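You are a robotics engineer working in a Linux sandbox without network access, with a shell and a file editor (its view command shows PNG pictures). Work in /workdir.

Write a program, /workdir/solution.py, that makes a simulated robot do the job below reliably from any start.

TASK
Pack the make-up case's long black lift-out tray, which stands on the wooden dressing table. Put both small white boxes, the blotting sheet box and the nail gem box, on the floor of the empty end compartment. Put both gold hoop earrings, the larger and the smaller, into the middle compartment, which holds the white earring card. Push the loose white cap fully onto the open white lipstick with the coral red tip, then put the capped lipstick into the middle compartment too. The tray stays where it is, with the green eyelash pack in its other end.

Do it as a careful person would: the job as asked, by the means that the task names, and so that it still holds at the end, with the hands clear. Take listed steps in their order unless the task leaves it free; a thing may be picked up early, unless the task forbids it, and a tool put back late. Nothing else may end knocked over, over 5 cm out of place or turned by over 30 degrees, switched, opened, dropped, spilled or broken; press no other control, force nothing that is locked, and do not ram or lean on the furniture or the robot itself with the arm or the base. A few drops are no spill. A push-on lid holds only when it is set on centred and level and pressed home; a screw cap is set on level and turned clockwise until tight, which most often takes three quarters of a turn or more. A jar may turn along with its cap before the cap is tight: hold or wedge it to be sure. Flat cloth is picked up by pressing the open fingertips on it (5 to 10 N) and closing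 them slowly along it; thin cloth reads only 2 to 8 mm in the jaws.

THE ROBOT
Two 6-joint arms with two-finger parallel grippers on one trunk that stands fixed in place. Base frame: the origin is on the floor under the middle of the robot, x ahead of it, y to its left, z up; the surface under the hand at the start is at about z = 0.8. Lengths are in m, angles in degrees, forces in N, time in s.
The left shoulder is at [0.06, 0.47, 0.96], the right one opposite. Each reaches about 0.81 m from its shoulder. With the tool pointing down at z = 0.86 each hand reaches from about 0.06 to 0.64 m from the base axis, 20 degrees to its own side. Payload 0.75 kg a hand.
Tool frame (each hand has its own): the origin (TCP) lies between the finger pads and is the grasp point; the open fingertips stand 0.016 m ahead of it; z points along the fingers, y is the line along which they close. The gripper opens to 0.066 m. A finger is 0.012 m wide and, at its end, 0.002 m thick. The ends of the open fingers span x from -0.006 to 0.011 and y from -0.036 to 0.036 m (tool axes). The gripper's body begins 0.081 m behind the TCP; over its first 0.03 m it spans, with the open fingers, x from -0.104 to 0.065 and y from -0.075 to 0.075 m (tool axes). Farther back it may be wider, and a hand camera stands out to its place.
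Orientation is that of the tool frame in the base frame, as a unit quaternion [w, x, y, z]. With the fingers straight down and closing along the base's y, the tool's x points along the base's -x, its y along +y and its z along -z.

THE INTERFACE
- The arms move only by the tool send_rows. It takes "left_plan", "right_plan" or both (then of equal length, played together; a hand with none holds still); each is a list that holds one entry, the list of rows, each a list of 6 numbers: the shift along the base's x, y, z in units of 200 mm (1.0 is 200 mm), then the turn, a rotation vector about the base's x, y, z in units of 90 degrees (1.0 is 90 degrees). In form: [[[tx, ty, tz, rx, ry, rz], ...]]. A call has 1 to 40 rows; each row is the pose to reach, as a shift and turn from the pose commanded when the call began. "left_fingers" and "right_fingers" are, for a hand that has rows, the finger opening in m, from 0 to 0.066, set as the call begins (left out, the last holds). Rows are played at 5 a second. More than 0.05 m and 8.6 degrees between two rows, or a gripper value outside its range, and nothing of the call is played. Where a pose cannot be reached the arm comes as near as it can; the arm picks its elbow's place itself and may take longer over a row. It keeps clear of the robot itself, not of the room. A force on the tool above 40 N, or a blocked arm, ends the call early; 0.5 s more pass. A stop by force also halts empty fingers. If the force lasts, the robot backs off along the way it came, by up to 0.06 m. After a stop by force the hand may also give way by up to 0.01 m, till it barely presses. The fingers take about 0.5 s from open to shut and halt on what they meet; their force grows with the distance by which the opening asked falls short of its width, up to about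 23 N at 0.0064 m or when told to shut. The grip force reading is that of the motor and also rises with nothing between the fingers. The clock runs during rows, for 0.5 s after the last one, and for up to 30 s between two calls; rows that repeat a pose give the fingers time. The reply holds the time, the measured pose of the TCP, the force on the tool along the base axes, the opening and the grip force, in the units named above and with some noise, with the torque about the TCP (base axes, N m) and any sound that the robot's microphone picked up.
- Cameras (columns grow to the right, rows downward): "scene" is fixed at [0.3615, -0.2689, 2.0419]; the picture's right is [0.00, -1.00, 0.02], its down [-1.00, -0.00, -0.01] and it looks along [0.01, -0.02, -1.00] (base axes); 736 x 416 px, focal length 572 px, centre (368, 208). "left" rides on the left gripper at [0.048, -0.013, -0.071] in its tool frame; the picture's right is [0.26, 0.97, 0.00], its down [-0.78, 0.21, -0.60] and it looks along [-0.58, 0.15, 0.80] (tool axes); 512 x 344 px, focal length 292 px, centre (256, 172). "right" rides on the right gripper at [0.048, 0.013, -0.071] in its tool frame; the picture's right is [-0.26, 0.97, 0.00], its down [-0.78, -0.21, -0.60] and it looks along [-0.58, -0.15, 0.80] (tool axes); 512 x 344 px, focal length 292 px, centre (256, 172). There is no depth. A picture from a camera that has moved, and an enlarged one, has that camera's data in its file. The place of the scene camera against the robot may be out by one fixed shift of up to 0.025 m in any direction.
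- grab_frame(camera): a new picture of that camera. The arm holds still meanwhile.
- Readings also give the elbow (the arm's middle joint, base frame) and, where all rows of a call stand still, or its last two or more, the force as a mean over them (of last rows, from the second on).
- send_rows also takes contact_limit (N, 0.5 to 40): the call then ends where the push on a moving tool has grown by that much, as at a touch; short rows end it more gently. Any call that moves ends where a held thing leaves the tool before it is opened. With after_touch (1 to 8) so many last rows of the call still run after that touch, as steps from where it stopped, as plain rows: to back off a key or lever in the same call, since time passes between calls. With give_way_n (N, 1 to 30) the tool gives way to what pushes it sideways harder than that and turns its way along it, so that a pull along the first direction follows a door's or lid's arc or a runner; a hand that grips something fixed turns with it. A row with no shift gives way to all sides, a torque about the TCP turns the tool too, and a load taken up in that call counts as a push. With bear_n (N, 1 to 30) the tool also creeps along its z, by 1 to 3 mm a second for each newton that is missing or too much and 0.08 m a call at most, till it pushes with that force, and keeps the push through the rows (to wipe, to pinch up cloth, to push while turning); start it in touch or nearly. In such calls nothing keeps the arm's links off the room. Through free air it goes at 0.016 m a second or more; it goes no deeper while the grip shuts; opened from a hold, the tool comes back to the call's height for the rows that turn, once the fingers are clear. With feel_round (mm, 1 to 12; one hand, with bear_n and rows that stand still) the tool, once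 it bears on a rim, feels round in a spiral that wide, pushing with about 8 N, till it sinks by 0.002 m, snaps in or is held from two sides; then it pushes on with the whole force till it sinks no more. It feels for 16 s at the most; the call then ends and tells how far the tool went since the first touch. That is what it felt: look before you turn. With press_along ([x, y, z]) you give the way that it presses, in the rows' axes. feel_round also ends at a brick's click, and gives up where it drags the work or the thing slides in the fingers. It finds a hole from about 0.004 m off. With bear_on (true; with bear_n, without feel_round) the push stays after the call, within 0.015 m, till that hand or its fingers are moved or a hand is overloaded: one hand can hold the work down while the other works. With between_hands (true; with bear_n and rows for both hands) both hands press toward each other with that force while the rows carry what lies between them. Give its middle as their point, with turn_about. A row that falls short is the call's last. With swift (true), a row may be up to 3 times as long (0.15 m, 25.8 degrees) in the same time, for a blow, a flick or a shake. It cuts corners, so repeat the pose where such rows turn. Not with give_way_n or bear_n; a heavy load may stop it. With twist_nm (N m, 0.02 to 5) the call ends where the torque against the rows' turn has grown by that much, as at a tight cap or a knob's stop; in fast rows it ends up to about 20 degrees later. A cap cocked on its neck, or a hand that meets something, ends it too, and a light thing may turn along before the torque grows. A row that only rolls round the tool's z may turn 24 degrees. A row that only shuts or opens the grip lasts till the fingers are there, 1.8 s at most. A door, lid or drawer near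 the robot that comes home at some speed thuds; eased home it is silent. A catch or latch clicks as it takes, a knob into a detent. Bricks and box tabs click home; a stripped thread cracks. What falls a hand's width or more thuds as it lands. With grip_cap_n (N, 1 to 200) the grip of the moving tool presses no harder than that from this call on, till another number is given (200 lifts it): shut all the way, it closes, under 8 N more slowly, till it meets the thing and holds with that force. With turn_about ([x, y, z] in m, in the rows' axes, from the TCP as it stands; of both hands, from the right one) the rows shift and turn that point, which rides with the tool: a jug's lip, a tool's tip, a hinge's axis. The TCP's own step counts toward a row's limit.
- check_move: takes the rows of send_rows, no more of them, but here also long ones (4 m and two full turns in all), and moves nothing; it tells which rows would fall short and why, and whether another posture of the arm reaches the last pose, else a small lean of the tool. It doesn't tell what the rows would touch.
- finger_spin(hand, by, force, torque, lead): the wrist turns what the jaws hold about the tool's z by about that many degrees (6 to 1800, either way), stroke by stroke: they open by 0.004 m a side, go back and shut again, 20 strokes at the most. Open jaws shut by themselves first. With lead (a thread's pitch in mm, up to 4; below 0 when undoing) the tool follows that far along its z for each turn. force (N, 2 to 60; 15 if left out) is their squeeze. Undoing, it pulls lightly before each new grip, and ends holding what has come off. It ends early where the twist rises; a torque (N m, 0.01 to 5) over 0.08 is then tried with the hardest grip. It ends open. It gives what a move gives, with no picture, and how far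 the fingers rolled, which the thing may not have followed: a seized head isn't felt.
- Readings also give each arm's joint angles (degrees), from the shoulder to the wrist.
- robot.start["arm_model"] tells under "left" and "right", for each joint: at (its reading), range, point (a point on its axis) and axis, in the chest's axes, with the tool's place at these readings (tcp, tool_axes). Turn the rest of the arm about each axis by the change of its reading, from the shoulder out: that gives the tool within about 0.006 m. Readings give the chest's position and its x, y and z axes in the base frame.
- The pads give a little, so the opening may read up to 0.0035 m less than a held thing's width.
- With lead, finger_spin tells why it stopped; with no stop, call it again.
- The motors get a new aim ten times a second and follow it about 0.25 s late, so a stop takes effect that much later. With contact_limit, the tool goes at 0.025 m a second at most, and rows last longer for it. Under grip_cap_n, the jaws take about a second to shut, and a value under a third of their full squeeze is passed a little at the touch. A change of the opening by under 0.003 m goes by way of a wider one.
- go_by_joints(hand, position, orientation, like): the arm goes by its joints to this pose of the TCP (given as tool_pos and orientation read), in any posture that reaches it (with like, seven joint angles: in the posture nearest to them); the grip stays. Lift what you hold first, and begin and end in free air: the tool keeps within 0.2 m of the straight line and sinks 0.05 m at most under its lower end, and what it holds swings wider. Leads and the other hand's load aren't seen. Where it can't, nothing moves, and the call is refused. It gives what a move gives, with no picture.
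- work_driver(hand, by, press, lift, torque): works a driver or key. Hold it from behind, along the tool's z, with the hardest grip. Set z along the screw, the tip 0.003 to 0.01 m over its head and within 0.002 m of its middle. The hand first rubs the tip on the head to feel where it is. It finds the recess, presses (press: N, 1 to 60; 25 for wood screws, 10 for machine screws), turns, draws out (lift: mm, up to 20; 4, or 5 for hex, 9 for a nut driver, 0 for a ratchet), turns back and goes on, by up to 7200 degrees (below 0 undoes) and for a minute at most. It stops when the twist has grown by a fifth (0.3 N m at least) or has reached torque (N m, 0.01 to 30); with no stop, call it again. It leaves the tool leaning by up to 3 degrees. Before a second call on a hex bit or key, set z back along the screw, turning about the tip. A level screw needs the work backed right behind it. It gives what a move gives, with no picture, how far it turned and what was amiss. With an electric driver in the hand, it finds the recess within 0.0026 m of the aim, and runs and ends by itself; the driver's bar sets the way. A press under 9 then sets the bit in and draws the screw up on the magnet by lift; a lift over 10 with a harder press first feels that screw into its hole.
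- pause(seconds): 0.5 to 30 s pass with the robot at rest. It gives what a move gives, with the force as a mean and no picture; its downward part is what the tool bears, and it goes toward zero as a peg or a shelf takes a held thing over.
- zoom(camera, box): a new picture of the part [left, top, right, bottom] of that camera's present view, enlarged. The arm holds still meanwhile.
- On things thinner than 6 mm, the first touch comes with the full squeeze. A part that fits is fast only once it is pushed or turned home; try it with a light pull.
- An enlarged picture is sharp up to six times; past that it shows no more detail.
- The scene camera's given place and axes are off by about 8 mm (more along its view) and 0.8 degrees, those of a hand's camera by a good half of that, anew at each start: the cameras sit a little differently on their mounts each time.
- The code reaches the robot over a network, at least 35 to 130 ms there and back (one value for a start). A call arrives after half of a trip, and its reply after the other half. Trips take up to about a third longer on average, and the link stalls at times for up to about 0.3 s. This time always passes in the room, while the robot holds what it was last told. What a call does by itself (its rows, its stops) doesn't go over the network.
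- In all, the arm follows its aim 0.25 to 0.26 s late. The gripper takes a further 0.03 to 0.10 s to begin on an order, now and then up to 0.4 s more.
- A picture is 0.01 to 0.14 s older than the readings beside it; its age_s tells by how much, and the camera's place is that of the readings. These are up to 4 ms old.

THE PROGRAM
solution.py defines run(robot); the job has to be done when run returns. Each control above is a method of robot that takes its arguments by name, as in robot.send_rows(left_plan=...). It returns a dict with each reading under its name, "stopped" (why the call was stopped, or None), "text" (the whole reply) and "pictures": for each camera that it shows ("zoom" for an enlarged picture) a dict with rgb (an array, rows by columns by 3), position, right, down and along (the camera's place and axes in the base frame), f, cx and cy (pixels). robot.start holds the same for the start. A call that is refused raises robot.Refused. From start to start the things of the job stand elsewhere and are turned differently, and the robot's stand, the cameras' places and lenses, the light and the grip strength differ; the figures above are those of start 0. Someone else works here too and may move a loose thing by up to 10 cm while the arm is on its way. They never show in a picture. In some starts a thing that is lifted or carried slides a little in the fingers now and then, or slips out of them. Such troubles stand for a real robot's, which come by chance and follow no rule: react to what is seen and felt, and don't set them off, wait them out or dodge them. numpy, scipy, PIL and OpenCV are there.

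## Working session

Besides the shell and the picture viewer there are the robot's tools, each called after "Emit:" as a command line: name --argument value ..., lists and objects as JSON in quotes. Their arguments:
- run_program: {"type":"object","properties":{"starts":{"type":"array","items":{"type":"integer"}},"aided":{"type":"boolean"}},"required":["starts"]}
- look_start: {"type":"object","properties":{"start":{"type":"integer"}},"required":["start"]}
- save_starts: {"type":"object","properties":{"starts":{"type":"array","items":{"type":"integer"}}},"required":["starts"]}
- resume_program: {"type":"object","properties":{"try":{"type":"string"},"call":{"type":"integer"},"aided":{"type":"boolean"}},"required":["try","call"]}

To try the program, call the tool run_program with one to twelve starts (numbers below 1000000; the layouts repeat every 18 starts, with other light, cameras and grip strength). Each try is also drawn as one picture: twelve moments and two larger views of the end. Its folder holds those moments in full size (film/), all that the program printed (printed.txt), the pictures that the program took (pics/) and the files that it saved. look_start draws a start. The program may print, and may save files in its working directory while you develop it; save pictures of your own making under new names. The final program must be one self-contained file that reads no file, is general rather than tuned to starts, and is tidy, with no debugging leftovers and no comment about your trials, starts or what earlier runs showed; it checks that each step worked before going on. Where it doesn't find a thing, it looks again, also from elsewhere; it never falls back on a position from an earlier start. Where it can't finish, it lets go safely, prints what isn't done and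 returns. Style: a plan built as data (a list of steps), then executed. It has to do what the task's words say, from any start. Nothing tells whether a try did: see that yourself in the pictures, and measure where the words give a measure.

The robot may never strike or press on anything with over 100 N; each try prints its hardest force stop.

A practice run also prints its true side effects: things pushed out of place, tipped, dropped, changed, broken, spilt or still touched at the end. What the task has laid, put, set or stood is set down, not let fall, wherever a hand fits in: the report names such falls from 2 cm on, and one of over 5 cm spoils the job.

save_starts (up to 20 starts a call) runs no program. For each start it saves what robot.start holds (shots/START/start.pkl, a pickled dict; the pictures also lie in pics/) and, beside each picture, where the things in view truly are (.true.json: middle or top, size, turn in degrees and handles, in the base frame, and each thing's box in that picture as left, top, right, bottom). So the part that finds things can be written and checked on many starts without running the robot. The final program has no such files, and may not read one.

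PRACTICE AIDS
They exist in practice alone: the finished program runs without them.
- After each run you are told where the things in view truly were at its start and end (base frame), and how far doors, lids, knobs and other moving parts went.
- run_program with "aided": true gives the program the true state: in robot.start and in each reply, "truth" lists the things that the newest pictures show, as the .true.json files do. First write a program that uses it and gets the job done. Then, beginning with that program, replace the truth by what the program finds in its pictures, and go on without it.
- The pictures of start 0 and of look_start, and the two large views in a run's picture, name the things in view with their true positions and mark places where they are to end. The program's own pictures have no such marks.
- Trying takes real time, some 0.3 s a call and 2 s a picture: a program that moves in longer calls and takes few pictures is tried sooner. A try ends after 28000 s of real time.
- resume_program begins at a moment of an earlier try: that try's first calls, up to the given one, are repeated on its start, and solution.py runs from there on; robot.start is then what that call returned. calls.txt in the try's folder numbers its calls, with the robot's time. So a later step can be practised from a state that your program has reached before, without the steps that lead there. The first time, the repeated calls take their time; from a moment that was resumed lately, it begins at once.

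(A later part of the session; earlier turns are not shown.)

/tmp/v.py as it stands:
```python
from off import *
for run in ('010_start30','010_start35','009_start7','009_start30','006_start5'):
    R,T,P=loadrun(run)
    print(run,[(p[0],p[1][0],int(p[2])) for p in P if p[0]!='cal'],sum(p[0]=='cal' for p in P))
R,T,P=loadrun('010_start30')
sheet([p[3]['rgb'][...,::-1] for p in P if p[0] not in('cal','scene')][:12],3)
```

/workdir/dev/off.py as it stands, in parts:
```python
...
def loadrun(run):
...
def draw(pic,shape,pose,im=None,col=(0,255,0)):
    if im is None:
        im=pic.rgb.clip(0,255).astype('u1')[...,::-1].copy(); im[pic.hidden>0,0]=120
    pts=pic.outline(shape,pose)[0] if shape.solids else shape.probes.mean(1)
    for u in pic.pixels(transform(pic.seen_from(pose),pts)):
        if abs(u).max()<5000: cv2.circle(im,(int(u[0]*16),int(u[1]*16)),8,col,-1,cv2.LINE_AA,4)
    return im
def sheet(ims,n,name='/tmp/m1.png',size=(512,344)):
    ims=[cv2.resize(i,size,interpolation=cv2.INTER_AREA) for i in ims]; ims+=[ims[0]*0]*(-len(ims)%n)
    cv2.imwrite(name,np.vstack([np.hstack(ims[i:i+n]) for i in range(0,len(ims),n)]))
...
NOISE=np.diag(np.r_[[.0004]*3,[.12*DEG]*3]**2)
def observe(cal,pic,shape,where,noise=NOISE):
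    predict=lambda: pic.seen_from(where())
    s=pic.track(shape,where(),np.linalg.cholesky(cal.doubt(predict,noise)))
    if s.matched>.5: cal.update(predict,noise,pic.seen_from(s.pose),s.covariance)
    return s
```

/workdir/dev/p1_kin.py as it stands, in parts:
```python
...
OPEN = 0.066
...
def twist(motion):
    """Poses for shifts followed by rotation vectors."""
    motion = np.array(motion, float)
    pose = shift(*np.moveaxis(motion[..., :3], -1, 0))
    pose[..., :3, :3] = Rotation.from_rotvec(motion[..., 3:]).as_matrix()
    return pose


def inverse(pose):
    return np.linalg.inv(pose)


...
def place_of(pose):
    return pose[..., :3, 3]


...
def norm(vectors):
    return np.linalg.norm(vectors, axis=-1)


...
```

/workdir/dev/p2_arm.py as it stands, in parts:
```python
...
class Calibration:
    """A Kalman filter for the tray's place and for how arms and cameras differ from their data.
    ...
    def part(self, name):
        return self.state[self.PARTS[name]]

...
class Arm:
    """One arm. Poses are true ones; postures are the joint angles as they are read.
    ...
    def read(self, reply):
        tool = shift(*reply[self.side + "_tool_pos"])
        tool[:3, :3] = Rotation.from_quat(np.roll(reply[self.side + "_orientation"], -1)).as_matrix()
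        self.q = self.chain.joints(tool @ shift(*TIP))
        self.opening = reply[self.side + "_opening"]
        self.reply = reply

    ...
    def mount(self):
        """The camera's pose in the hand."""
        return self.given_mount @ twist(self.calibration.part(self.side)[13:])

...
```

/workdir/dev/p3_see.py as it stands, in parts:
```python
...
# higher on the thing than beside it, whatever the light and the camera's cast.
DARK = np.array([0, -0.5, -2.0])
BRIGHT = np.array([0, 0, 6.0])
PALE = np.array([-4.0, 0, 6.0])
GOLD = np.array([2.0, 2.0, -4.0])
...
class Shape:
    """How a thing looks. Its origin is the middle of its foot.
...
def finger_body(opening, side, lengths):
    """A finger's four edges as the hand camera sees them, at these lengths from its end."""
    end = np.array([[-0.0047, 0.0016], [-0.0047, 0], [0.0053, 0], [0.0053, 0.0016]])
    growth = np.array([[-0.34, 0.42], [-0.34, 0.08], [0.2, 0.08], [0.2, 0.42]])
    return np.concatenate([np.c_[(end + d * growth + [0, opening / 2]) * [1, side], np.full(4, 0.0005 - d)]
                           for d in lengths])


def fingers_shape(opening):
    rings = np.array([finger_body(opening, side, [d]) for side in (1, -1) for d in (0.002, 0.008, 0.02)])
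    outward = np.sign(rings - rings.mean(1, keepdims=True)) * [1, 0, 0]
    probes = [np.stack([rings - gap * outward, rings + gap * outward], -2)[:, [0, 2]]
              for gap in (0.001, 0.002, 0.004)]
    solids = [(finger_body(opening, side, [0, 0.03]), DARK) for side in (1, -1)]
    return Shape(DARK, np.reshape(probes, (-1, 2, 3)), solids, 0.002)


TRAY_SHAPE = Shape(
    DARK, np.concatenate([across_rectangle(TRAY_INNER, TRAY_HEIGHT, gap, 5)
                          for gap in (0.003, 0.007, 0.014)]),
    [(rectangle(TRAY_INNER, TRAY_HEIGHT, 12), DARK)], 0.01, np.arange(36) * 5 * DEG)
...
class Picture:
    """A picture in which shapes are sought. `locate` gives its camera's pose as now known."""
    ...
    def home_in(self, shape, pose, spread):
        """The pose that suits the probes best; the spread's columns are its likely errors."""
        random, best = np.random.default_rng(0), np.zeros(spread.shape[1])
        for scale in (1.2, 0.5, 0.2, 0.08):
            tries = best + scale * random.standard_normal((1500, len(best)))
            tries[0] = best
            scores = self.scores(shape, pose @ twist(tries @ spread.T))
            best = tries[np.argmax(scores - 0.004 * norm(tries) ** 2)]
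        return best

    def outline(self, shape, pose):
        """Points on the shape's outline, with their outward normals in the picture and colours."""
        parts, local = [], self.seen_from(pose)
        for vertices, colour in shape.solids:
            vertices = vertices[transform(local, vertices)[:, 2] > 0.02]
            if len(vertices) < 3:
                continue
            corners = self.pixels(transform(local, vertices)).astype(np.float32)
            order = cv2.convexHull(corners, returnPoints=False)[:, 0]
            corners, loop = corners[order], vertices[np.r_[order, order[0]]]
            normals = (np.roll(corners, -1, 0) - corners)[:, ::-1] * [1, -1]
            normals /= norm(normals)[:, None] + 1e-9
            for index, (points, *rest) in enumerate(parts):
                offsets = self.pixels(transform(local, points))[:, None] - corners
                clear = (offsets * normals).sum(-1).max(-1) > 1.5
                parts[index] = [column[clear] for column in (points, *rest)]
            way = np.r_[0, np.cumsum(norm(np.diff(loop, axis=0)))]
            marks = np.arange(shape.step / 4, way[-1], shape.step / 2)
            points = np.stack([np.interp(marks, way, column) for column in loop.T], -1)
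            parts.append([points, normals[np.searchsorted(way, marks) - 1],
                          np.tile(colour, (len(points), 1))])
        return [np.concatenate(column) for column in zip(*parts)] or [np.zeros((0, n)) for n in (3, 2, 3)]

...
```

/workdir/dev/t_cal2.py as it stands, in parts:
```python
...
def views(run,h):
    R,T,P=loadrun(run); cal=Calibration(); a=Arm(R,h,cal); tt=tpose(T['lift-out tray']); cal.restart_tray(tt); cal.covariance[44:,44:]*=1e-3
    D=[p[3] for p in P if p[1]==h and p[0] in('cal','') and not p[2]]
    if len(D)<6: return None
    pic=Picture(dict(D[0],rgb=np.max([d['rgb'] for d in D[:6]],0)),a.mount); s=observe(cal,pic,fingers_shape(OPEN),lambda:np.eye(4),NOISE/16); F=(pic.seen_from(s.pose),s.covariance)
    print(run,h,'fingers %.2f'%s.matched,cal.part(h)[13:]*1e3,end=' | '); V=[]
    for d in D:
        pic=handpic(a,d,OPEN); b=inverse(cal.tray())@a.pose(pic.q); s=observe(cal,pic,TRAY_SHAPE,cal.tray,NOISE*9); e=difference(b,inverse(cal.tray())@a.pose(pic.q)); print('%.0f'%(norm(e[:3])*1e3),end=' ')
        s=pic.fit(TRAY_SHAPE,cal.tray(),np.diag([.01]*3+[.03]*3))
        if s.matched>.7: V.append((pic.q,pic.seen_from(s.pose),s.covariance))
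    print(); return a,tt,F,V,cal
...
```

View /tmp/m1.png

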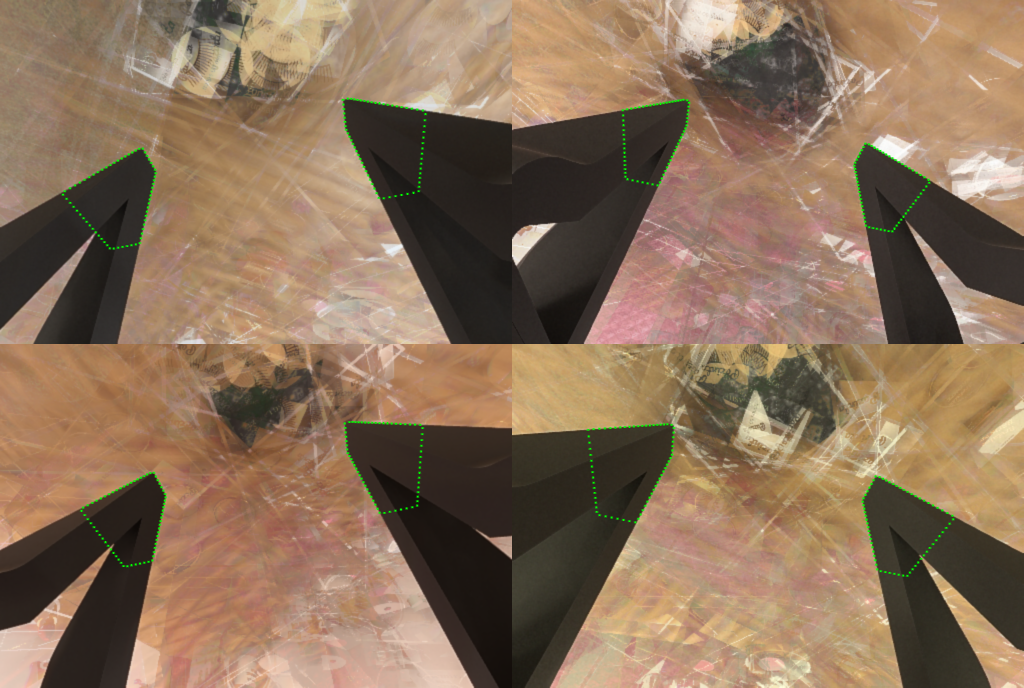

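```bash
cd /workdir/dev; echo $PYTHONPATH; which python; cp /tmp/v.py v.py; python v.py
```

```text
/bin/python
010_start30 [('scene', 's', 0), ('scene', 's', 1), ('scene', 's', 1), ('scene', 's', 1), ('scene', 's', 1), ('blotting sheet box', 'l', 0), ('nail gem box', 'l', 0), ('hoop60', 'l', 0), ('hoop62', 'r', 0), ('hoop62', 'r', 1), ('lipstick cap', 'r', 0), ('lipstick cap', 'r', 1), ('lipstick', 'r', 0), ('lipstick', 'r', 1), ('lipstick side', 'r', 0), ('lipstick side', 'r', 1)] 40
010_start35 [('scene', 's', 0), ('scene', 's', 1), ('scene', 's', 1), ('scene', 's', 1), ('scene', 's', 1), ('blotting sheet box', 'l', 0), ('nail gem box', 'l', 0), ('hoop60', 'l', 0), ('hoop62', 'r', 0), ('hoop62', 'r', 1), ('lipstick cap', 'r', 0), ('lipstick cap', 'r', 1), ('lipstick', 'r', 0), ('lipstick', 'r', 1), ('lipstick side', 'r', 0), ('lipstick side', 'r', 1)] 40
009_start7 [('scene', 's', 0), ('scene', 's', 1), ('scene', 's', 1), ('scene', 's', 1), ('scene', 's', 1), ('blotting sheet box', 'l', 0), ('nail gem box', 'l', 0), ('hoop60', 'l', 0), ('hoop62', 'l', 0), ('hoop62', 'l', 1), ('lipstick cap', 'l', 0), ('lipstick cap', 'l', 1), ('lipstick cap side', 'l', 0), ('lipstick cap side', 'l', 1), ('lipstick', 'l', 0), ('lipstick', 'l', 1), ('lipstick side', 'l', 0), ('lipstick side', 'l', 1)] 6
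009_start30 [('scene', 's', 0), ('scene', 's', 1), ('scene', 's', 1), ('scene', 's', 1), ('scene', 's', 1), ('blotting sheet box', 'l', 0), ('nail gem box', 'l', 0), ('hoop60', 'l', 0)] 12
006_start5 [('scene', 's', 0), ('scene', 's', 1), ('scene', 's', 1), ('scene', 's', 1), ('scene', 's', 1), ('blotting sheet box', 'l', 0), ('nail gem box', 'l', 0), ('hoop60', 'l', 0), ('hoop62', 'r', 0), ('hoop62', 'r', 1), ('lipstick cap', 'r', 0), ('lipstick cap', 'r', 1), ('lipstick cap side', 'r', 0), ('lipstick cap side', 'r', 1), ('lipstick', 'r', 0), ('lipstick', 'r', 1), ('lipstick side', 'r', 0), ('lipstick side', 'r', 1)] 12
```

View /tmp/m1.png

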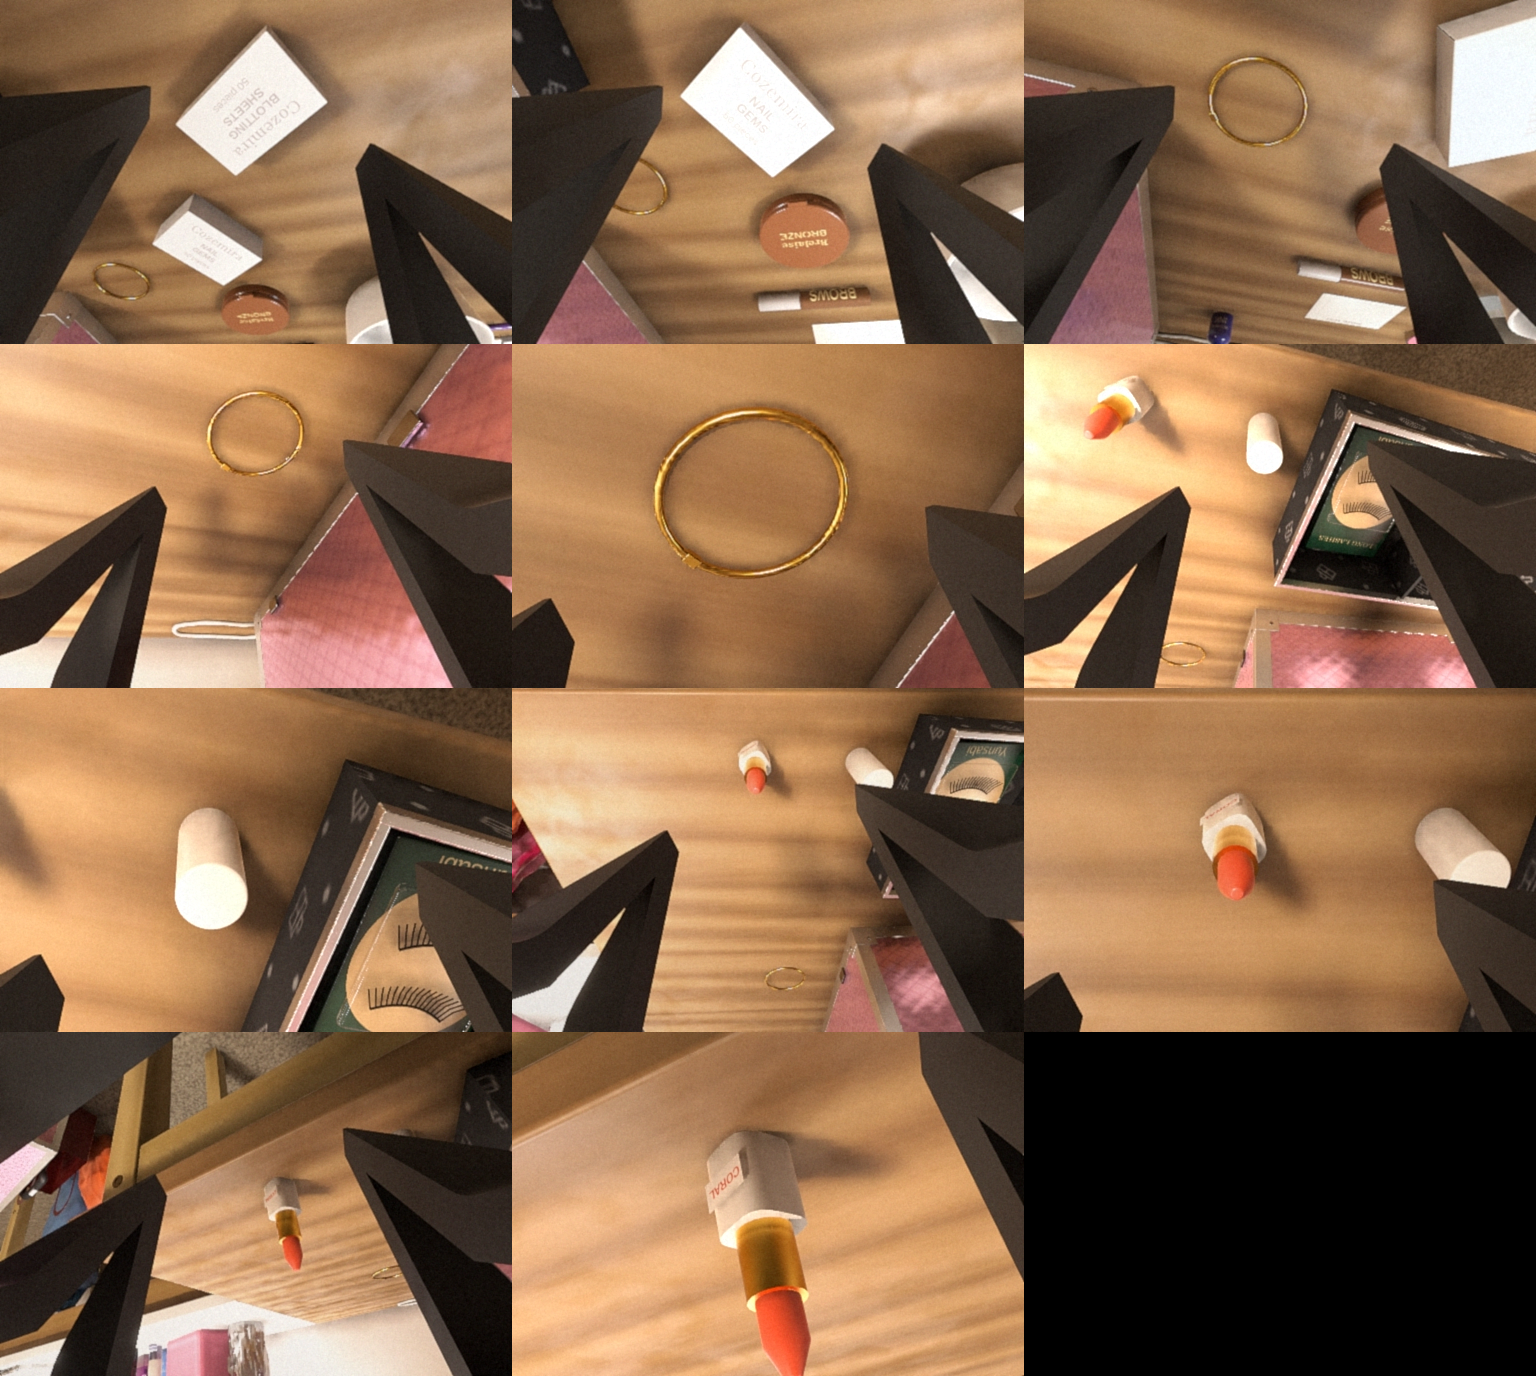

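```bash
cd /workdir/dev; python - <<'E'
s=open('p3_see.py').read()
a=s.index('def fingers_shape'); b=s.index('TRAY_SHAPE = Shape(')
s=s[:a]+'''def fingers_shape(opening):
    pairs, solids = [], []
    for side in (1, -1):
        edges = finger_body(opening, side, [0, 0.004, 0.01, 0.02]).reshape(4, 4, 3)
        solids.append((finger_body(opening, side, [0, 0.03]), BLACK))
        for points, outward in ((edges[1:, 1], [-1, 0, 0]), (edges[:, 2], [0, -side, 0])):
            pairs += [np.stack([points - gap * np.array(outward), points + gap * np.array(outward)], 1)
                      for gap in (0.001, 0.002, 0.004)]
    return Shape(BLACK, np.concatenate(pairs), solids, 0.003)


'''+s[b:]
s=s.replace("DARK = np.array([0, -0.5, -2.0])\n","DARK = np.array([0, -0.5, -2.0])\nBLACK = np.array([-2.0, -0.5, 0])\n")
open('p3_see.py','w').write(s)
E
cat > t_fing2.py <<'E'
from off import *
ims=[]
for run in ('003_start0','003_start11','003_start14','006_start5','009_start7','009_start30','010_start30','010_start35'):
    R,T,P=loadrun(run)
    for h in ('left','right'):
        D=[p[3] for p in P if p[1]==h and p[0] in('cal','') and not p[2]]
        if len(D)<6: continue
        line=f'{run} {h} '
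        for sub in (D[:6],D[:3],D):
            cal=Calibration(); a=Arm(R,h,cal)
            pic=Picture(dict(D[0],rgb=np.max([d['rgb'] for d in sub],0)),a.mount); s=observe(cal,pic,fingers_shape(OPEN),lambda:np.eye(4),NOISE/16)
            line+=' | %.2f '%s.matched+str(place_of(inverse(a.mount()))*1e3)
            if len(sub)==6 and len(ims)<12: ims.append(draw(pic,fingers_shape(OPEN),np.eye(4)))
        print(line,cal.part(h)[13:]*1e3)
sheet(ims,3)
E
python t_fing2.py
```

```text
003_start0 right  | 0.66 [ -4.46 -10.3   94.96] | 0.66 [ -4.46 -10.29  94.99] | 0.67 [ -4.46 -10.24  94.89] [ 3.79 -3.28  3.64  6.15  6.52  0.43]
003_start11 left  | 0.68 [  3.41 -13.27 108.17] | 0.66 [  3.42 -13.29 108.25] | 0.68 [  3.4  -13.21 108.13] [ -1.91   1.22 -10.76   4.11  -6.35  -2.31]
003_start11 right  | 0.66 [ -2.47 -17.82  99.71] | 0.62 [ -2.47 -17.77  99.59] | 0.66 [ -2.46 -17.77  99.6 ] [ 1.49  4.93 -0.85 10.44  3.88  3.64]
003_start14 left  | 0.68 [  2.56 -15.63  94.62] | 0.64 [  2.55 -15.65  94.68] | 0.68 [  2.55 -15.61  94.57] [-0.89  3.05  3.2  -1.05 -2.08 -3.65]
003_start14 right  | 0.67 [  0.77 -11.    91.66] | 0.64 [  0.77 -10.99  91.6 ] | 0.66 [  0.79 -10.99  91.65] [-1.47 -1.88  7.    9.15  6.59  3.3 ]
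006_start5 left  | 0.68 [-5.01 -9.63 99.53] | 0.68 [-5.02 -9.68 99.56] | 0.68 [-5.01 -9.63 99.53] [ 6.64 -2.58 -1.79 12.48  2.71 -7.7 ]
006_start5 right  | 0.34 [ -0.07 -14.23  98.02] | 0.39 [ -0.07 -14.23  98.02] | 0.34 [ -0.07 -14.23  98.02] [0. 0. 0. 0. 0. 0.]
009_start7 left  | 0.51 [ -2.7  -14.22  94.85] | 0.68 [ -1.63 -15.56  96.38] | 0.51 [ -2.7  -14.22  94.85] [  5.08   0.59   2.35   3.63 -15.41  22.19]
009_start30 left  | 0.68 [  1.87 -11.52  87.17] | 0.68 [  1.84 -11.53  87.22] | 0.68 [  1.87 -11.52  87.17] [ -0.3   -1.43  10.47   2.95   1.63 -11.23]
009_start30 right  | 0.67 [ -2.62 -12.93 101.64] | 0.64 [ -2.63 -12.93 101.68] | 0.67 [ -2.62 -12.93 101.64] [ 2.22 -0.42 -3.48  4.66  2.64 -1.29]
010_start30 left  | 0.68 [  1.88 -11.53  87.22] | 0.68 [  1.84 -11.52  87.19] | 0.68 [  1.89 -11.45  87.11] [ -0.36  -1.43  10.53   3.84   2.19 -11.59]
010_start30 right  | 0.67 [ -2.59 -12.92 101.63] | 0.67 [ -2.59 -12.93 101.72] | 0.67 [ -2.6  -12.84 101.44] [ 2.23 -0.36 -3.26  6.14  2.4  -1.69]
010_start35 left  | 0.68 [  3.46 -15.67  97.53] | 0.67 [  3.45 -15.67  97.55] | 0.68 [  3.46 -15.62  97.47] [-3.14  4.18  0.7  13.17 -1.6  -7.19]
010_start35 right  | 0.69 [ 5.01 -9.88 90.88] | 0.31 [ -0.67 -13.35  98.32] | 0.69 [ 5.01 -9.81 90.7 ] [-5.94 -2.64  7.74  9.99  2.73  0.93]
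```

View /tmp/m1.png

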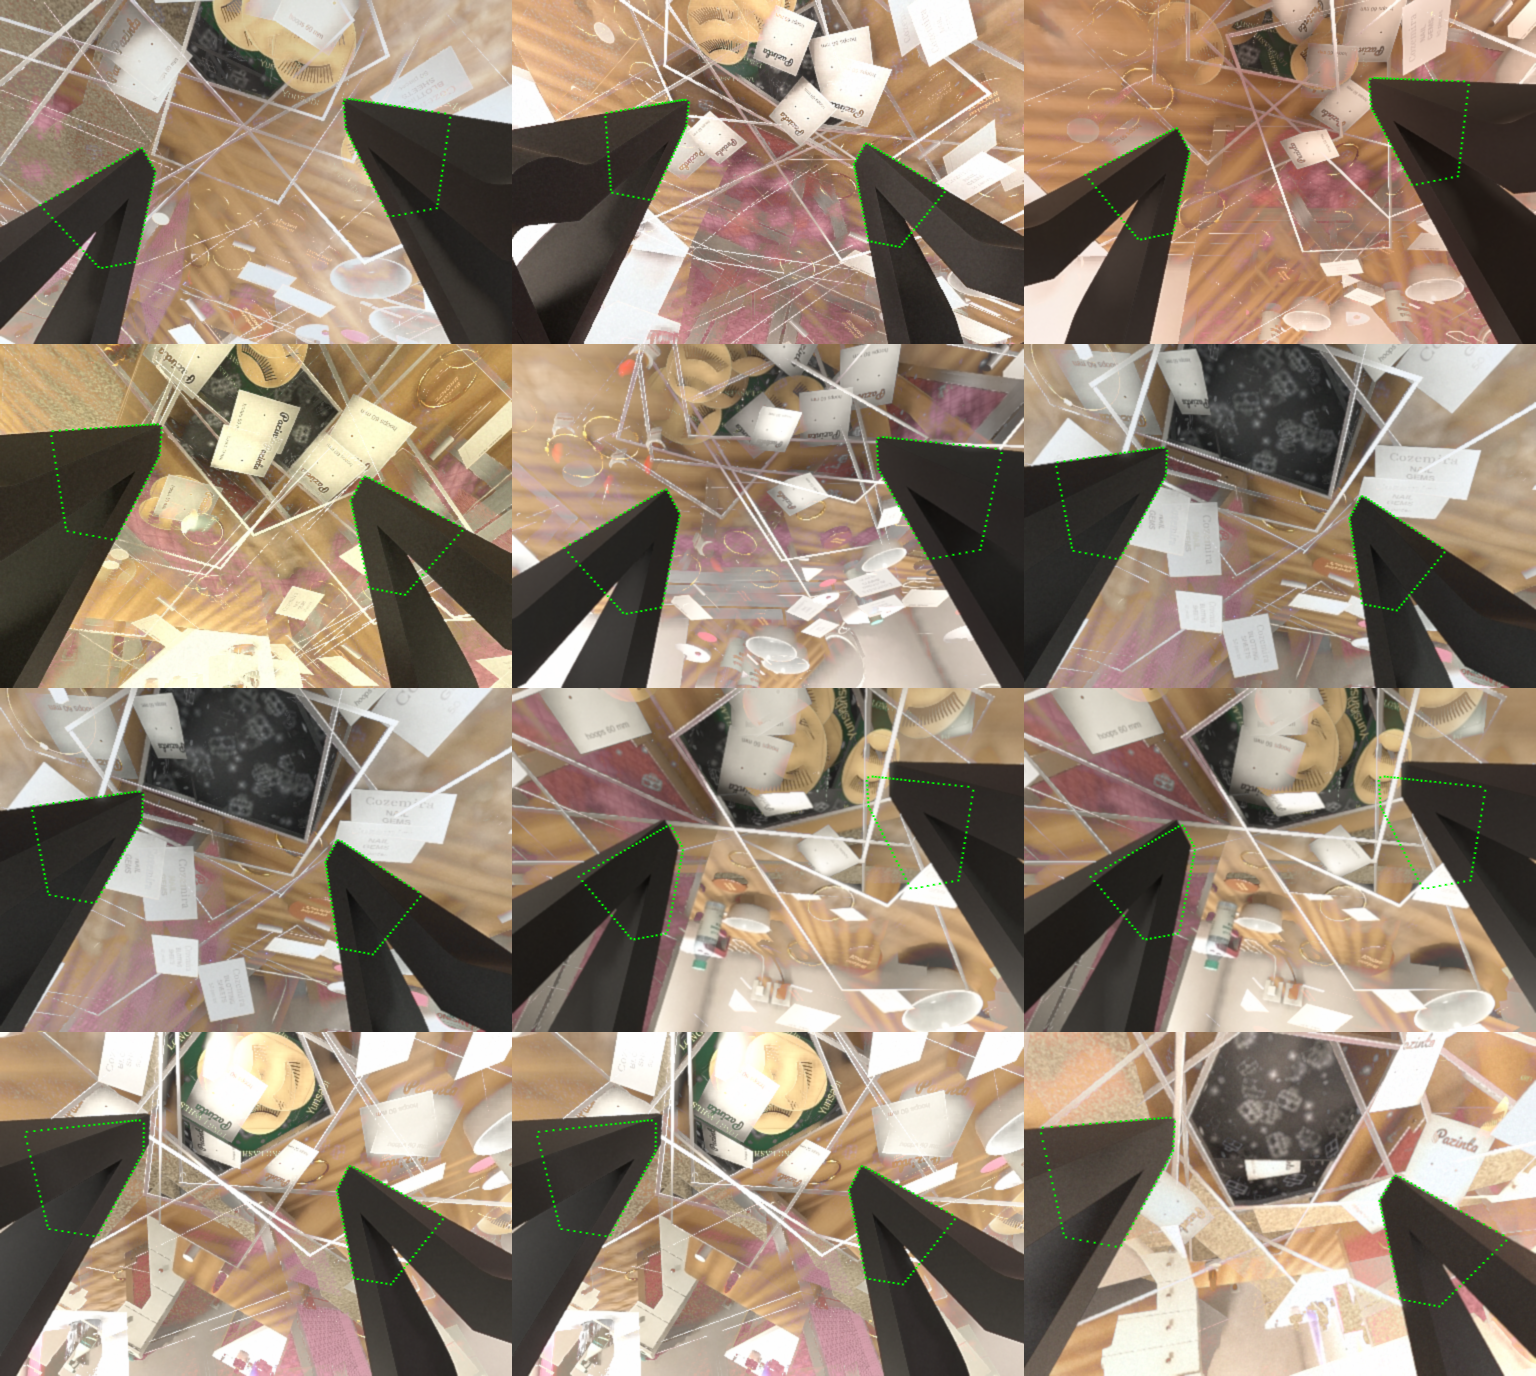

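```bash
cd /workdir/dev; python - <<'E'
s=open('p3_see.py').read()
a=s.index('        random, best = np.random'); b=s.index('    def outline')
s=s[:a]+'''        random, best = np.random.default_rng(0), np.zeros((1, spread.shape[1]))
        for scale, kept in ((1.4, 20), (0.6, 10), (0.3, 5), (0.15, 2), (0.07, 1)):
            steps = scale * random.standard_normal((1500 // len(best), *best.shape))
            tries = np.concatenate([best, *(best + steps)])
            scores = self.scores(shape, pose @ twist(tries @ spread.T))
            best = tries[np.argsort(0.004 * norm(tries) ** 2 - scores)[:kept]]
        return best[0]

'''+s[b:]
s=s.replace("for gap in (0.001, 0.002, 0.004)]\n    return Shape(BLACK","for gap in (0.001, 0.002, 0.004, 0.007)]\n    return Shape(BLACK")
open('p3_see.py','w').write(s)
E
sed -i 's/rgb=np.max(\[d\[.rgb.\] for d in sub\],0)/rgb=np.minimum(120,np.max([d["rgb"] for d in sub],0))/' t_fing2.py; time python t_fing2.py
```

```text
003_start0 right  | 0.66 [ -4.43 -10.23  94.78] | 0.66 [ -4.44 -10.25  94.88] | 0.65 [ -4.43 -10.09  94.62] [ 3.83 -3.47  3.92  5.76  5.87 -0.12]
003_start11 left  | 0.68 [  3.38 -13.22 108.04] | 0.64 [  3.41 -13.27 108.2 ] | 0.68 [  3.4  -13.12 107.9 ] [ -2.02   1.06 -10.53   3.46  -5.19  -2.36]
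003_start11 right  | 0.53 [ -2.95 -16.44  97.91] | 0.47 [ -0.52 -13.89  98.56] | 0.50 [ -0.52 -13.89  98.56] [0. 0. 0. 0. 0. 0.]
003_start14 left  | 0.68 [  2.56 -15.59  94.52] | 0.65 [  2.55 -15.63  94.63] | 0.68 [  2.56 -15.51  94.37] [-1.04  2.93  3.4  -1.29 -0.6  -3.75]
003_start14 right  | 0.66 [  0.76 -10.9   91.37] | 0.65 [  0.77 -10.9   91.36] | 0.66 [  0.81 -10.76  91.14] [-1.35 -2.28  7.48  7.41  5.06  2.9 ]
006_start5 left  | 0.67 [-5.04 -9.45 99.09] | 0.67 [-5.04 -9.59 99.27] | 0.67 [-5.04 -9.45 99.09] [ 6.5  -2.91 -1.38 11.    4.35 -7.28]
006_start5 right  | 0.70 [  2.11 -14.53  85.8 ] | 0.70 [  2.12 -14.59  85.9 ] | 0.70 [  2.11 -14.53  85.8 ] [-2.76  0.93 12.35  7.46  5.99  4.47]
009_start7 left  | 0.68 [ -1.67 -15.43  96.17] | 0.68 [ -1.67 -15.41  96.18] | 0.68 [ -1.67 -15.43  96.17] [ 2.58  2.33  1.08  9.98  4.2  -5.2 ]
009_start30 left  | 0.66 [  1.84 -11.17  86.54] | 0.68 [  1.78 -11.31  86.82] | 0.66 [  1.84 -11.17  86.54] [ -0.44  -1.66  11.11   4.38   3.51 -10.78]
009_start30 right  | 0.64 [ -2.59 -12.63 101.06] | 0.49 [ -0.15 -13.82  98.1 ] | 0.64 [ -2.59 -12.63 101.06] [ 2.15 -0.69 -2.9   4.96  3.06 -1.22]
010_start30 left  | 0.67 [  1.86 -11.19  86.61] | 0.67 [  1.79 -11.28  86.77] | 0.57 [  1.91 -10.93  86.16] [ -0.3   -1.8   11.5    5.62   1.19 -12.47]
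010_start30 right  | 0.47 [ -0.15 -13.82  98.1 ] | 0.51 [ -3.46 -10.27  98.  ] | 0.49 [ -0.15 -13.82  98.1 ] [0. 0. 0. 0. 0. 0.]
010_start35 left  | 0.68 [  3.43 -15.55  97.27] | 0.67 [  3.41 -15.59  97.39] | 0.68 [  3.46 -15.42  97.07] [-3.28  3.89  1.08 12.29 -0.09 -7.48]
010_start35 right  | 0.68 [ 5.01 -9.67 90.36] | 0.32 [ -0.67 -13.35  98.32] | 0.68 [ 5.01 -9.43 89.85] [-5.96 -3.03  8.59  9.89  3.03  0.99]
real	0m3.942s
user	0m4.048s
sys	0m0.247s
```

```bash
cd /workdir/dev; python - <<'E'
s=open('p3_see.py').read()
a=s.index('def fingers_shape'); b=s.index('TRAY_SHAPE = Shape(')
s=s[:a]+'''def fingers_shape(opening):
    pairs, solids = [], []
    for side in (1, -1):
        rings = finger_body(opening, side, [0.001, 0.008, 0.02]).reshape(3, 4, 3)
        solids.append((finger_body(opening, side, [0, 0.03]), BLACK))
        for ring, gap in itertools.product(rings, (0.0015, 0.004, 0.008)):
            ends = [(1, [-gap, 0, 0]), (2, [0, -side * gap, 0])]
            for corner, outward in ends + [(1, [0, -side * gap, gap])] * (ring[0, 2] > -0.001):
                inside = ring[corner] + 0.2 * (ring.mean(0) - ring[corner])
                pairs += [(inside, ring[corner] + outward), (ring.mean(0), ring[corner] + outward)]
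    return Shape(BLACK, np.array(pairs), solids, 0.003)


'''+s[b:]
open('p3_see.py','w').write(s)
E
cat > t_fing2.py <<'E'
from off import *
rng=np.random.default_rng(1)
for run in ('003_start0','003_start11','003_start14','006_start5','009_start7','010_start30','010_start35'):
    R,T,P=loadrun(run)
    for h in ('left','right'):
        D=[p[3] for p in P if p[1]==h and p[0] in('cal','') and not p[2]]
        if len(D)<6: continue
        line=f'{run} {h} '; true=None
        for i in range(14):
            cal=Calibration(); a=Arm(R,h,cal)
            if true is not None: a.given_mount=true@twist(rng.standard_normal(6)*cal.ARM[13:]*1.2)
            sub=[D[j] for j in rng.permutation(len(D))[:6]]
            pic=Picture(dict(D[0],rgb=np.max([d['rgb'] for d in sub],0)),a.mount); s=observe(cal,pic,fingers_shape(OPEN),lambda:np.eye(4),NOISE/16)
            if true is None and s.matched>.6: true=a.mount()
            line+=' %.2f/%.1f'%(s.matched,norm(place_of(inverse(a.mount()))-place_of(inverse(true)))*1e3 if true is not None else 0)
        print(line)
E
time python t_fing2.py
```

```text
Traceback (most recent call last):
  File "/workdir/dev/t_fing2.py", line 13, in <module>
    pic=Picture(dict(D[0],rgb=np.max([d['rgb'] for d in sub],0)),a.mount); s=observe(cal,pic,fingers_shape(OPEN),lambda:np.eye(4),NOISE/16)
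                                                                                             ~~~~~~~~~~~~~^^^^^^
  File "<string>", line 597, in fingers_shape
TypeError: can't multiply sequence by non-int of type 'numpy.bool'

real	0m0.689s
user	0m0.764s
sys	0m0.093s
```

```bash
cd /workdir/dev; python - <<'E'
s=open('p3_see.py').read()
a=s.index('def fingers_shape'); b=s.index('TRAY_SHAPE = Shape(')
s=s[:a]+'''def fingers_shape(opening):
    pairs = []
    for side, gap in itertools.product((1, -1), (0.0015, 0.004, 0.008)):
        for length, corner, outward in [(0.001, 1, [0, -side, 1]), (0.001, 2, [0, -side, 1])] + [
                (d, *way) for d in (0.001, 0.008, 0.02) for way in ((1, [-1, 0, 0]), (2, [0, -side, 0]))]:
            ring = finger_body(opening, side, [length])
            pairs += [(ring[corner] + depth * (ring.mean(0) - ring[corner]),
                       ring[corner] + gap * np.array(outward)) for depth in (0.2, 1)]
    solids = [(finger_body(opening, side, [0, 0.03]), BLACK) for side in (1, -1)]
    return Shape(BLACK, np.array(pairs), solids, 0.003)


'''+s[b:]
open('p3_see.py','w').write(s)
E
time python t_fing2.py
```

```text
003_start0 right  0.67/0.0 0.66/0.1 0.67/0.0 0.66/0.1 0.66/0.1 0.66/0.2 0.66/0.1 0.68/0.1 0.67/0.1 0.67/0.1 0.66/0.1 0.67/0.0 0.67/0.2 0.66/0.1
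003_start11 left  0.68/0.0 0.68/0.1 0.68/0.2 0.68/0.2 0.68/0.1 0.68/0.1 0.68/0.1 0.68/0.2 0.68/0.2 0.68/0.2 0.68/0.2 0.68/0.0 0.67/0.2 0.68/0.1
003_start11 right  0.64/0.0 0.66/0.2 0.64/0.1 0.66/0.1 0.65/0.1 0.66/0.1 0.66/0.1 0.66/0.0 0.67/0.1 0.67/0.1 0.66/0.1 0.67/0.2 0.67/0.0 0.66/0.2
003_start14 left  0.67/0.0 0.68/0.1 0.68/0.0 0.68/0.1 0.68/0.2 0.67/0.1 0.68/0.1 0.67/0.0 0.68/0.1 0.68/0.1 0.67/0.2 0.67/0.1 0.67/0.0 0.68/0.0
003_start14 right  0.68/0.0 0.67/0.1 0.68/0.1 0.66/0.1 0.66/0.1 0.68/0.1 0.67/0.0 0.66/0.1 0.67/0.1 0.66/0.0 0.67/0.0 0.66/0.0 0.67/0.1 0.62/0.1
006_start5 left  0.68/0.0 0.68/0.1 0.68/0.0 0.68/0.1 0.68/0.0 0.68/0.1 0.68/0.0 0.68/0.1 0.68/0.1 0.68/0.1 0.68/0.1 0.68/0.1 0.68/0.1 0.68/0.1
006_start5 right  0.69/0.0 0.69/0.1 0.69/0.0 0.69/0.1 0.69/0.0 0.69/0.1 0.69/0.0 0.69/0.1 0.69/0.0 0.69/0.1 0.69/0.0 0.69/0.0 0.69/0.1 0.69/0.0
009_start7 left  0.68/0.0 0.68/0.0 0.68/0.1 0.68/0.0 0.68/0.1 0.68/0.1 0.68/0.1 0.68/0.1 0.68/0.0 0.68/0.1 0.68/0.0 0.68/0.0 0.68/0.1 0.68/0.1
010_start30 left  0.68/0.0 0.68/0.1 0.64/0.1 0.66/0.1 0.68/0.1 0.67/0.1 0.68/0.1 0.67/0.1 0.65/0.1 0.68/0.1 0.68/0.1 0.68/0.1 0.68/0.1 0.68/0.1
010_start30 right  0.65/0.0 0.47/6.2 0.67/0.1 0.67/0.2 0.66/0.1 0.63/0.1 0.62/0.2 0.67/0.1 0.68/0.1 0.61/0.1 0.64/0.1 0.67/0.1 0.67/0.1 0.64/0.1
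010_start35 left  0.68/0.0 0.66/0.1 0.68/0.1 0.50/14.2 0.68/0.1 0.68/0.1 0.68/0.1 0.68/0.2 0.65/0.1 0.66/0.1 0.66/0.1 0.67/0.0 0.68/0.1 0.68/0.1
010_start35 right  0.68/0.0 0.69/0.2 0.69/0.1 0.69/0.0 0.69/0.0 0.68/0.2 0.70/0.1 0.68/0.1 0.69/0.1 0.69/0.1 0.68/0.1 0.70/0.1 0.69/0.1 0.68/0.2
real	0m18.799s
user	0m18.673s
sys	0m1.348s
```

```bash
cd /workdir/dev; python t_cal2.py 010_start30 010_start35 003_start0 003_start11 003_start14; time python t_cal3.py
```

```text
010_start30 left fingers 0.68 [ -0.2   -1.4   10.41   3.11   0.32 -11.6 ] | 8 5 1 1 2 1 0 0 0 0 0 1 1 0 0 0 0 0 0 0 
010_start30 right fingers 0.67 [ 2.18 -0.37 -3.47  5.22  2.8  -1.65] | 12 3 4 1 2 1 1 1 1 1 1 0 1 1 0 0 0 0 0 0 
010_start35 left fingers 0.68 [-3.03  4.22  0.61 13.01 -2.75 -7.13] | 7 2 2 2 1 0 0 1 0 1 0 0 0 0 0 0 0 1 0 0 
010_start35 right fingers 0.69 [-6.1  -2.58  7.59  9.77  4.55  1.01] | 15 5 10 2 2 1 2 1 1 0 0 1 0 1 0 0 0 0 0 0 
003_start0 right fingers 0.66 [ 3.72 -3.28  3.56  5.53  7.27  0.16] | 3 2 0 2 1 0 1 0 0 0 0 0 0 0 1 0 
003_start11 left fingers 0.68 [ -1.91   1.14 -10.82   2.72  -6.29  -2.37] | 24 14 8 2 2 1 0 1 0 0 1 0 1 1 0 2 
003_start11 right fingers 0.66 [ 1.45  5.01 -0.96 10.81  4.25  4.05] | 6 2 1 0 1 0 0 1 1 0 0 1 0 0 0 0 
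003_start14 left fingers 0.68 [-1.    3.04  3.15 -1.36 -1.05 -3.44] | 3 3 2 1 1 3 1 1 0 0 1 0 0 1 0 0 
003_start14 right fingers 0.67 [-1.38 -1.87  6.99  9.24  5.86  3.18] | 4 3 2 2 0 0 1 1 1 0 0 0 0 0 0 0 
('010_start30', 'left') 20  base 2185 scale 1890 sin 1666 back 2088 links 1494 tilt 1704
     [ 2.16 -3.77  0.38 -3.65  2.66  4.65 -0.    0.89 -0.07  0.64  0.65  0.37] [-13.06  -1.64  -4.08  19.58   6.26  11.06 -22.96]
('010_start30', 'right') 20  base 3568 scale 3064 sin 2637 back 3297 links 2763 tilt 2990
     [-0.62 -1.53 -0.13  3.33 -1.41 -0.46 -0.    0.75  0.76  0.1  -0.07  0.65] [-3.77  4.68 -1.84 -4.96 -6.68 -9.52 -8.06]
('010_start35', 'left') 20  base 3322 scale 2753 sin 2641 back 3171 links 1763 tilt 3272
     [-1.17  1.53 -1.04  3.55 -0.71 -2.78 -0.   -1.1   0.6  -0.4   0.21  0.08] [-3.04 -5.41  6.1   0.57 19.37 10.84 -6.67]
('010_start35', 'right') 20  base 4276 scale 3776 sin 3690 back 3956 links 1999 tilt 3180
     [ 1.87 -0.28 -0.72 -3.65 -1.42 -0.78  0.    0.81  1.04  0.6   0.14  0.52] [10.7  -9.26 -6.22 13.28 11.51 14.07 14.77]
('003_start0', 'right') 16  base 786 scale 691 sin 628 back 729 links 208 tilt 491
     [ 0.25 -0.16 -0.43 -0.72 -0.18 -0.99  0.    0.16  0.71  0.01  0.39  0.15] [  3.57   8.96  -7.92   7.82  -7.52 -13.35  -5.1 ]
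('003_start11', 'left') 16  base 1971 scale 1721 sin 1658 back 1833 links 1120 tilt 1461
     [-0.1   1.96 -0.79  1.02  0.59 -0.04  0.   -0.64 -0.49 -1.1  -0.32 -0.6 ] [ -3.4   -6.05   1.96 -19.47  -1.3    8.52  -1.9 ]
('003_start11', 'right') 16  base 827 scale 675 sin 625 back 707 links 618 tilt 620
     [ 0.33 -0.25 -0.25 -1.22  0.82  0.84 -0.   -0.14 -0.18 -0.82 -0.1   1.12] [-10.6    4.86   9.46  -1.63  21.45 -13.29   3.09]
('003_start14', 'left') 16  base 1039 scale 883 sin 834 back 1003 links 818 tilt 877
     [-0.2  -0.97  1.93  0.71 -0.14 -0.37 -0.    0.29 -1.57 -0.07  0.29 -0.16] [-2.01 -1.96  6.76  5.98  9.    0.43 -4.16]
('003_start14', 'right') 16  base 1135 scale 973 sin 933 back 1096 links 822 tilt 752
     [-0.25 -0.97 -2.77  0.3   0.39 -0.95 -0.    1.16  3.32  0.07  0.27  0.53] [ 7.87 -2.38 -4.12 13.39 13.89  5.34  5.21]
real	0m21.219s
user	0m21.112s
sys	0m0.090s
```

```bash
cd /workdir/dev; sed -i 's/F=(pic.seen_from(s.pose),s.covariance)/F=(inverse(a.mount()),s.covariance)/' t_cal2.py; python t_cal2.py 010_start30 010_start35 003_start0 003_start11 003_start14 >/dev/null; time python t_cal3.py
```

```text
('010_start30', 'left') 20  base 1584 scale 1389 sin 1205 back 1401 links 1474 tilt 1047
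     [ 2.13 -1.85  0.04 -3.67  2.92  3.8  -0.    0.14 -0.41 -0.36 -0.1   0.13] [-14.95  -0.44  -2.18  10.56  -2.95   1.11 -12.82]
('010_start30', 'right') 20  base 3034 scale 2495 sin 2168 back 2833 links 2759 tilt 2324
     [-0.65 -1.84 -0.23  3.38 -1.54 -0.74  0.    0.92  1.07  0.12  0.    0.84] [-3.19  3.17 -1.   -3.51 -1.79 -6.14 -1.93]
('010_start35', 'left') 20  base 1874 scale 1754 sin 1679 back 1812 links 1751 tilt 1851
     [-1.13  1.8  -0.9   3.52 -0.89 -2.96 -0.   -1.08  0.59 -0.41  0.13 -0.21] [ 1.36 -2.92  3.53  0.56 11.6   0.37 -5.98]
('010_start35', 'right') 20  base 2084 scale 1751 sin 1642 back 1925 links 1979 tilt 1455
     [ 1.79 -0.1  -0.58 -3.57 -1.13 -0.31  0.    0.7   0.45 -0.01 -0.2   0.84] [ 2.53 -6.09 -2.77  6.83 11.23  5.91  1.8 ]
('003_start0', 'right') 16  base 218 scale 165 sin 147 back 193 links 199 tilt 121
     [ 0.33  0.4  -0.04 -0.78  0.27 -0.88 -0.    0.36 -0.41 -0.31  0.13  0.24] [-1.01  4.33 -3.94  3.62 -1.8   0.46 -0.03]
('003_start11', 'left') 16  base 1245 scale 1158 sin 1153 back 1190 links 1099 tilt 1118
     [-0.28  1.65 -1.16  1.22  0.8  -0.39  0.   -0.7  -0.1  -0.12  0.43  0.29] [  2.12  -1.82   1.68 -10.41   6.68  -7.86  -2.47]
('003_start11', 'right') 16  base 628 scale 527 sin 503 back 563 links 608 tilt 446
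     [ 0.22  0.92 -0.07 -1.15  0.89  1.08 -0.   -0.68 -0.65 -0.59  0.01  0.89] [-2.87  2.09  4.91 -0.69 11.06 -1.75  2.95]
('003_start14', 'left') 16  base 885 scale 779 sin 758 back 842 links 814 tilt 753
     [-0.04  0.42  1.38  0.61  0.33 -0.22 -0.   -0.51 -1.9  -0.23  0.27 -0.02] [-2.31 -0.58  3.03  3.07 -3.22 -4.1  -3.78]
('003_start14', 'right') 16  base 990 scale 872 sin 829 back 960 links 808 tilt 733
     [-0.33 -0.11 -3.3   0.35  0.91 -0.82  0.    0.67  3.15 -0.5  -0.2   0.36] [ 0.89 -1.83 -1.63  6.7  11.75  5.41  1.16]
real	0m13.086s
user	0m13.185s
sys	0m0.088s
```

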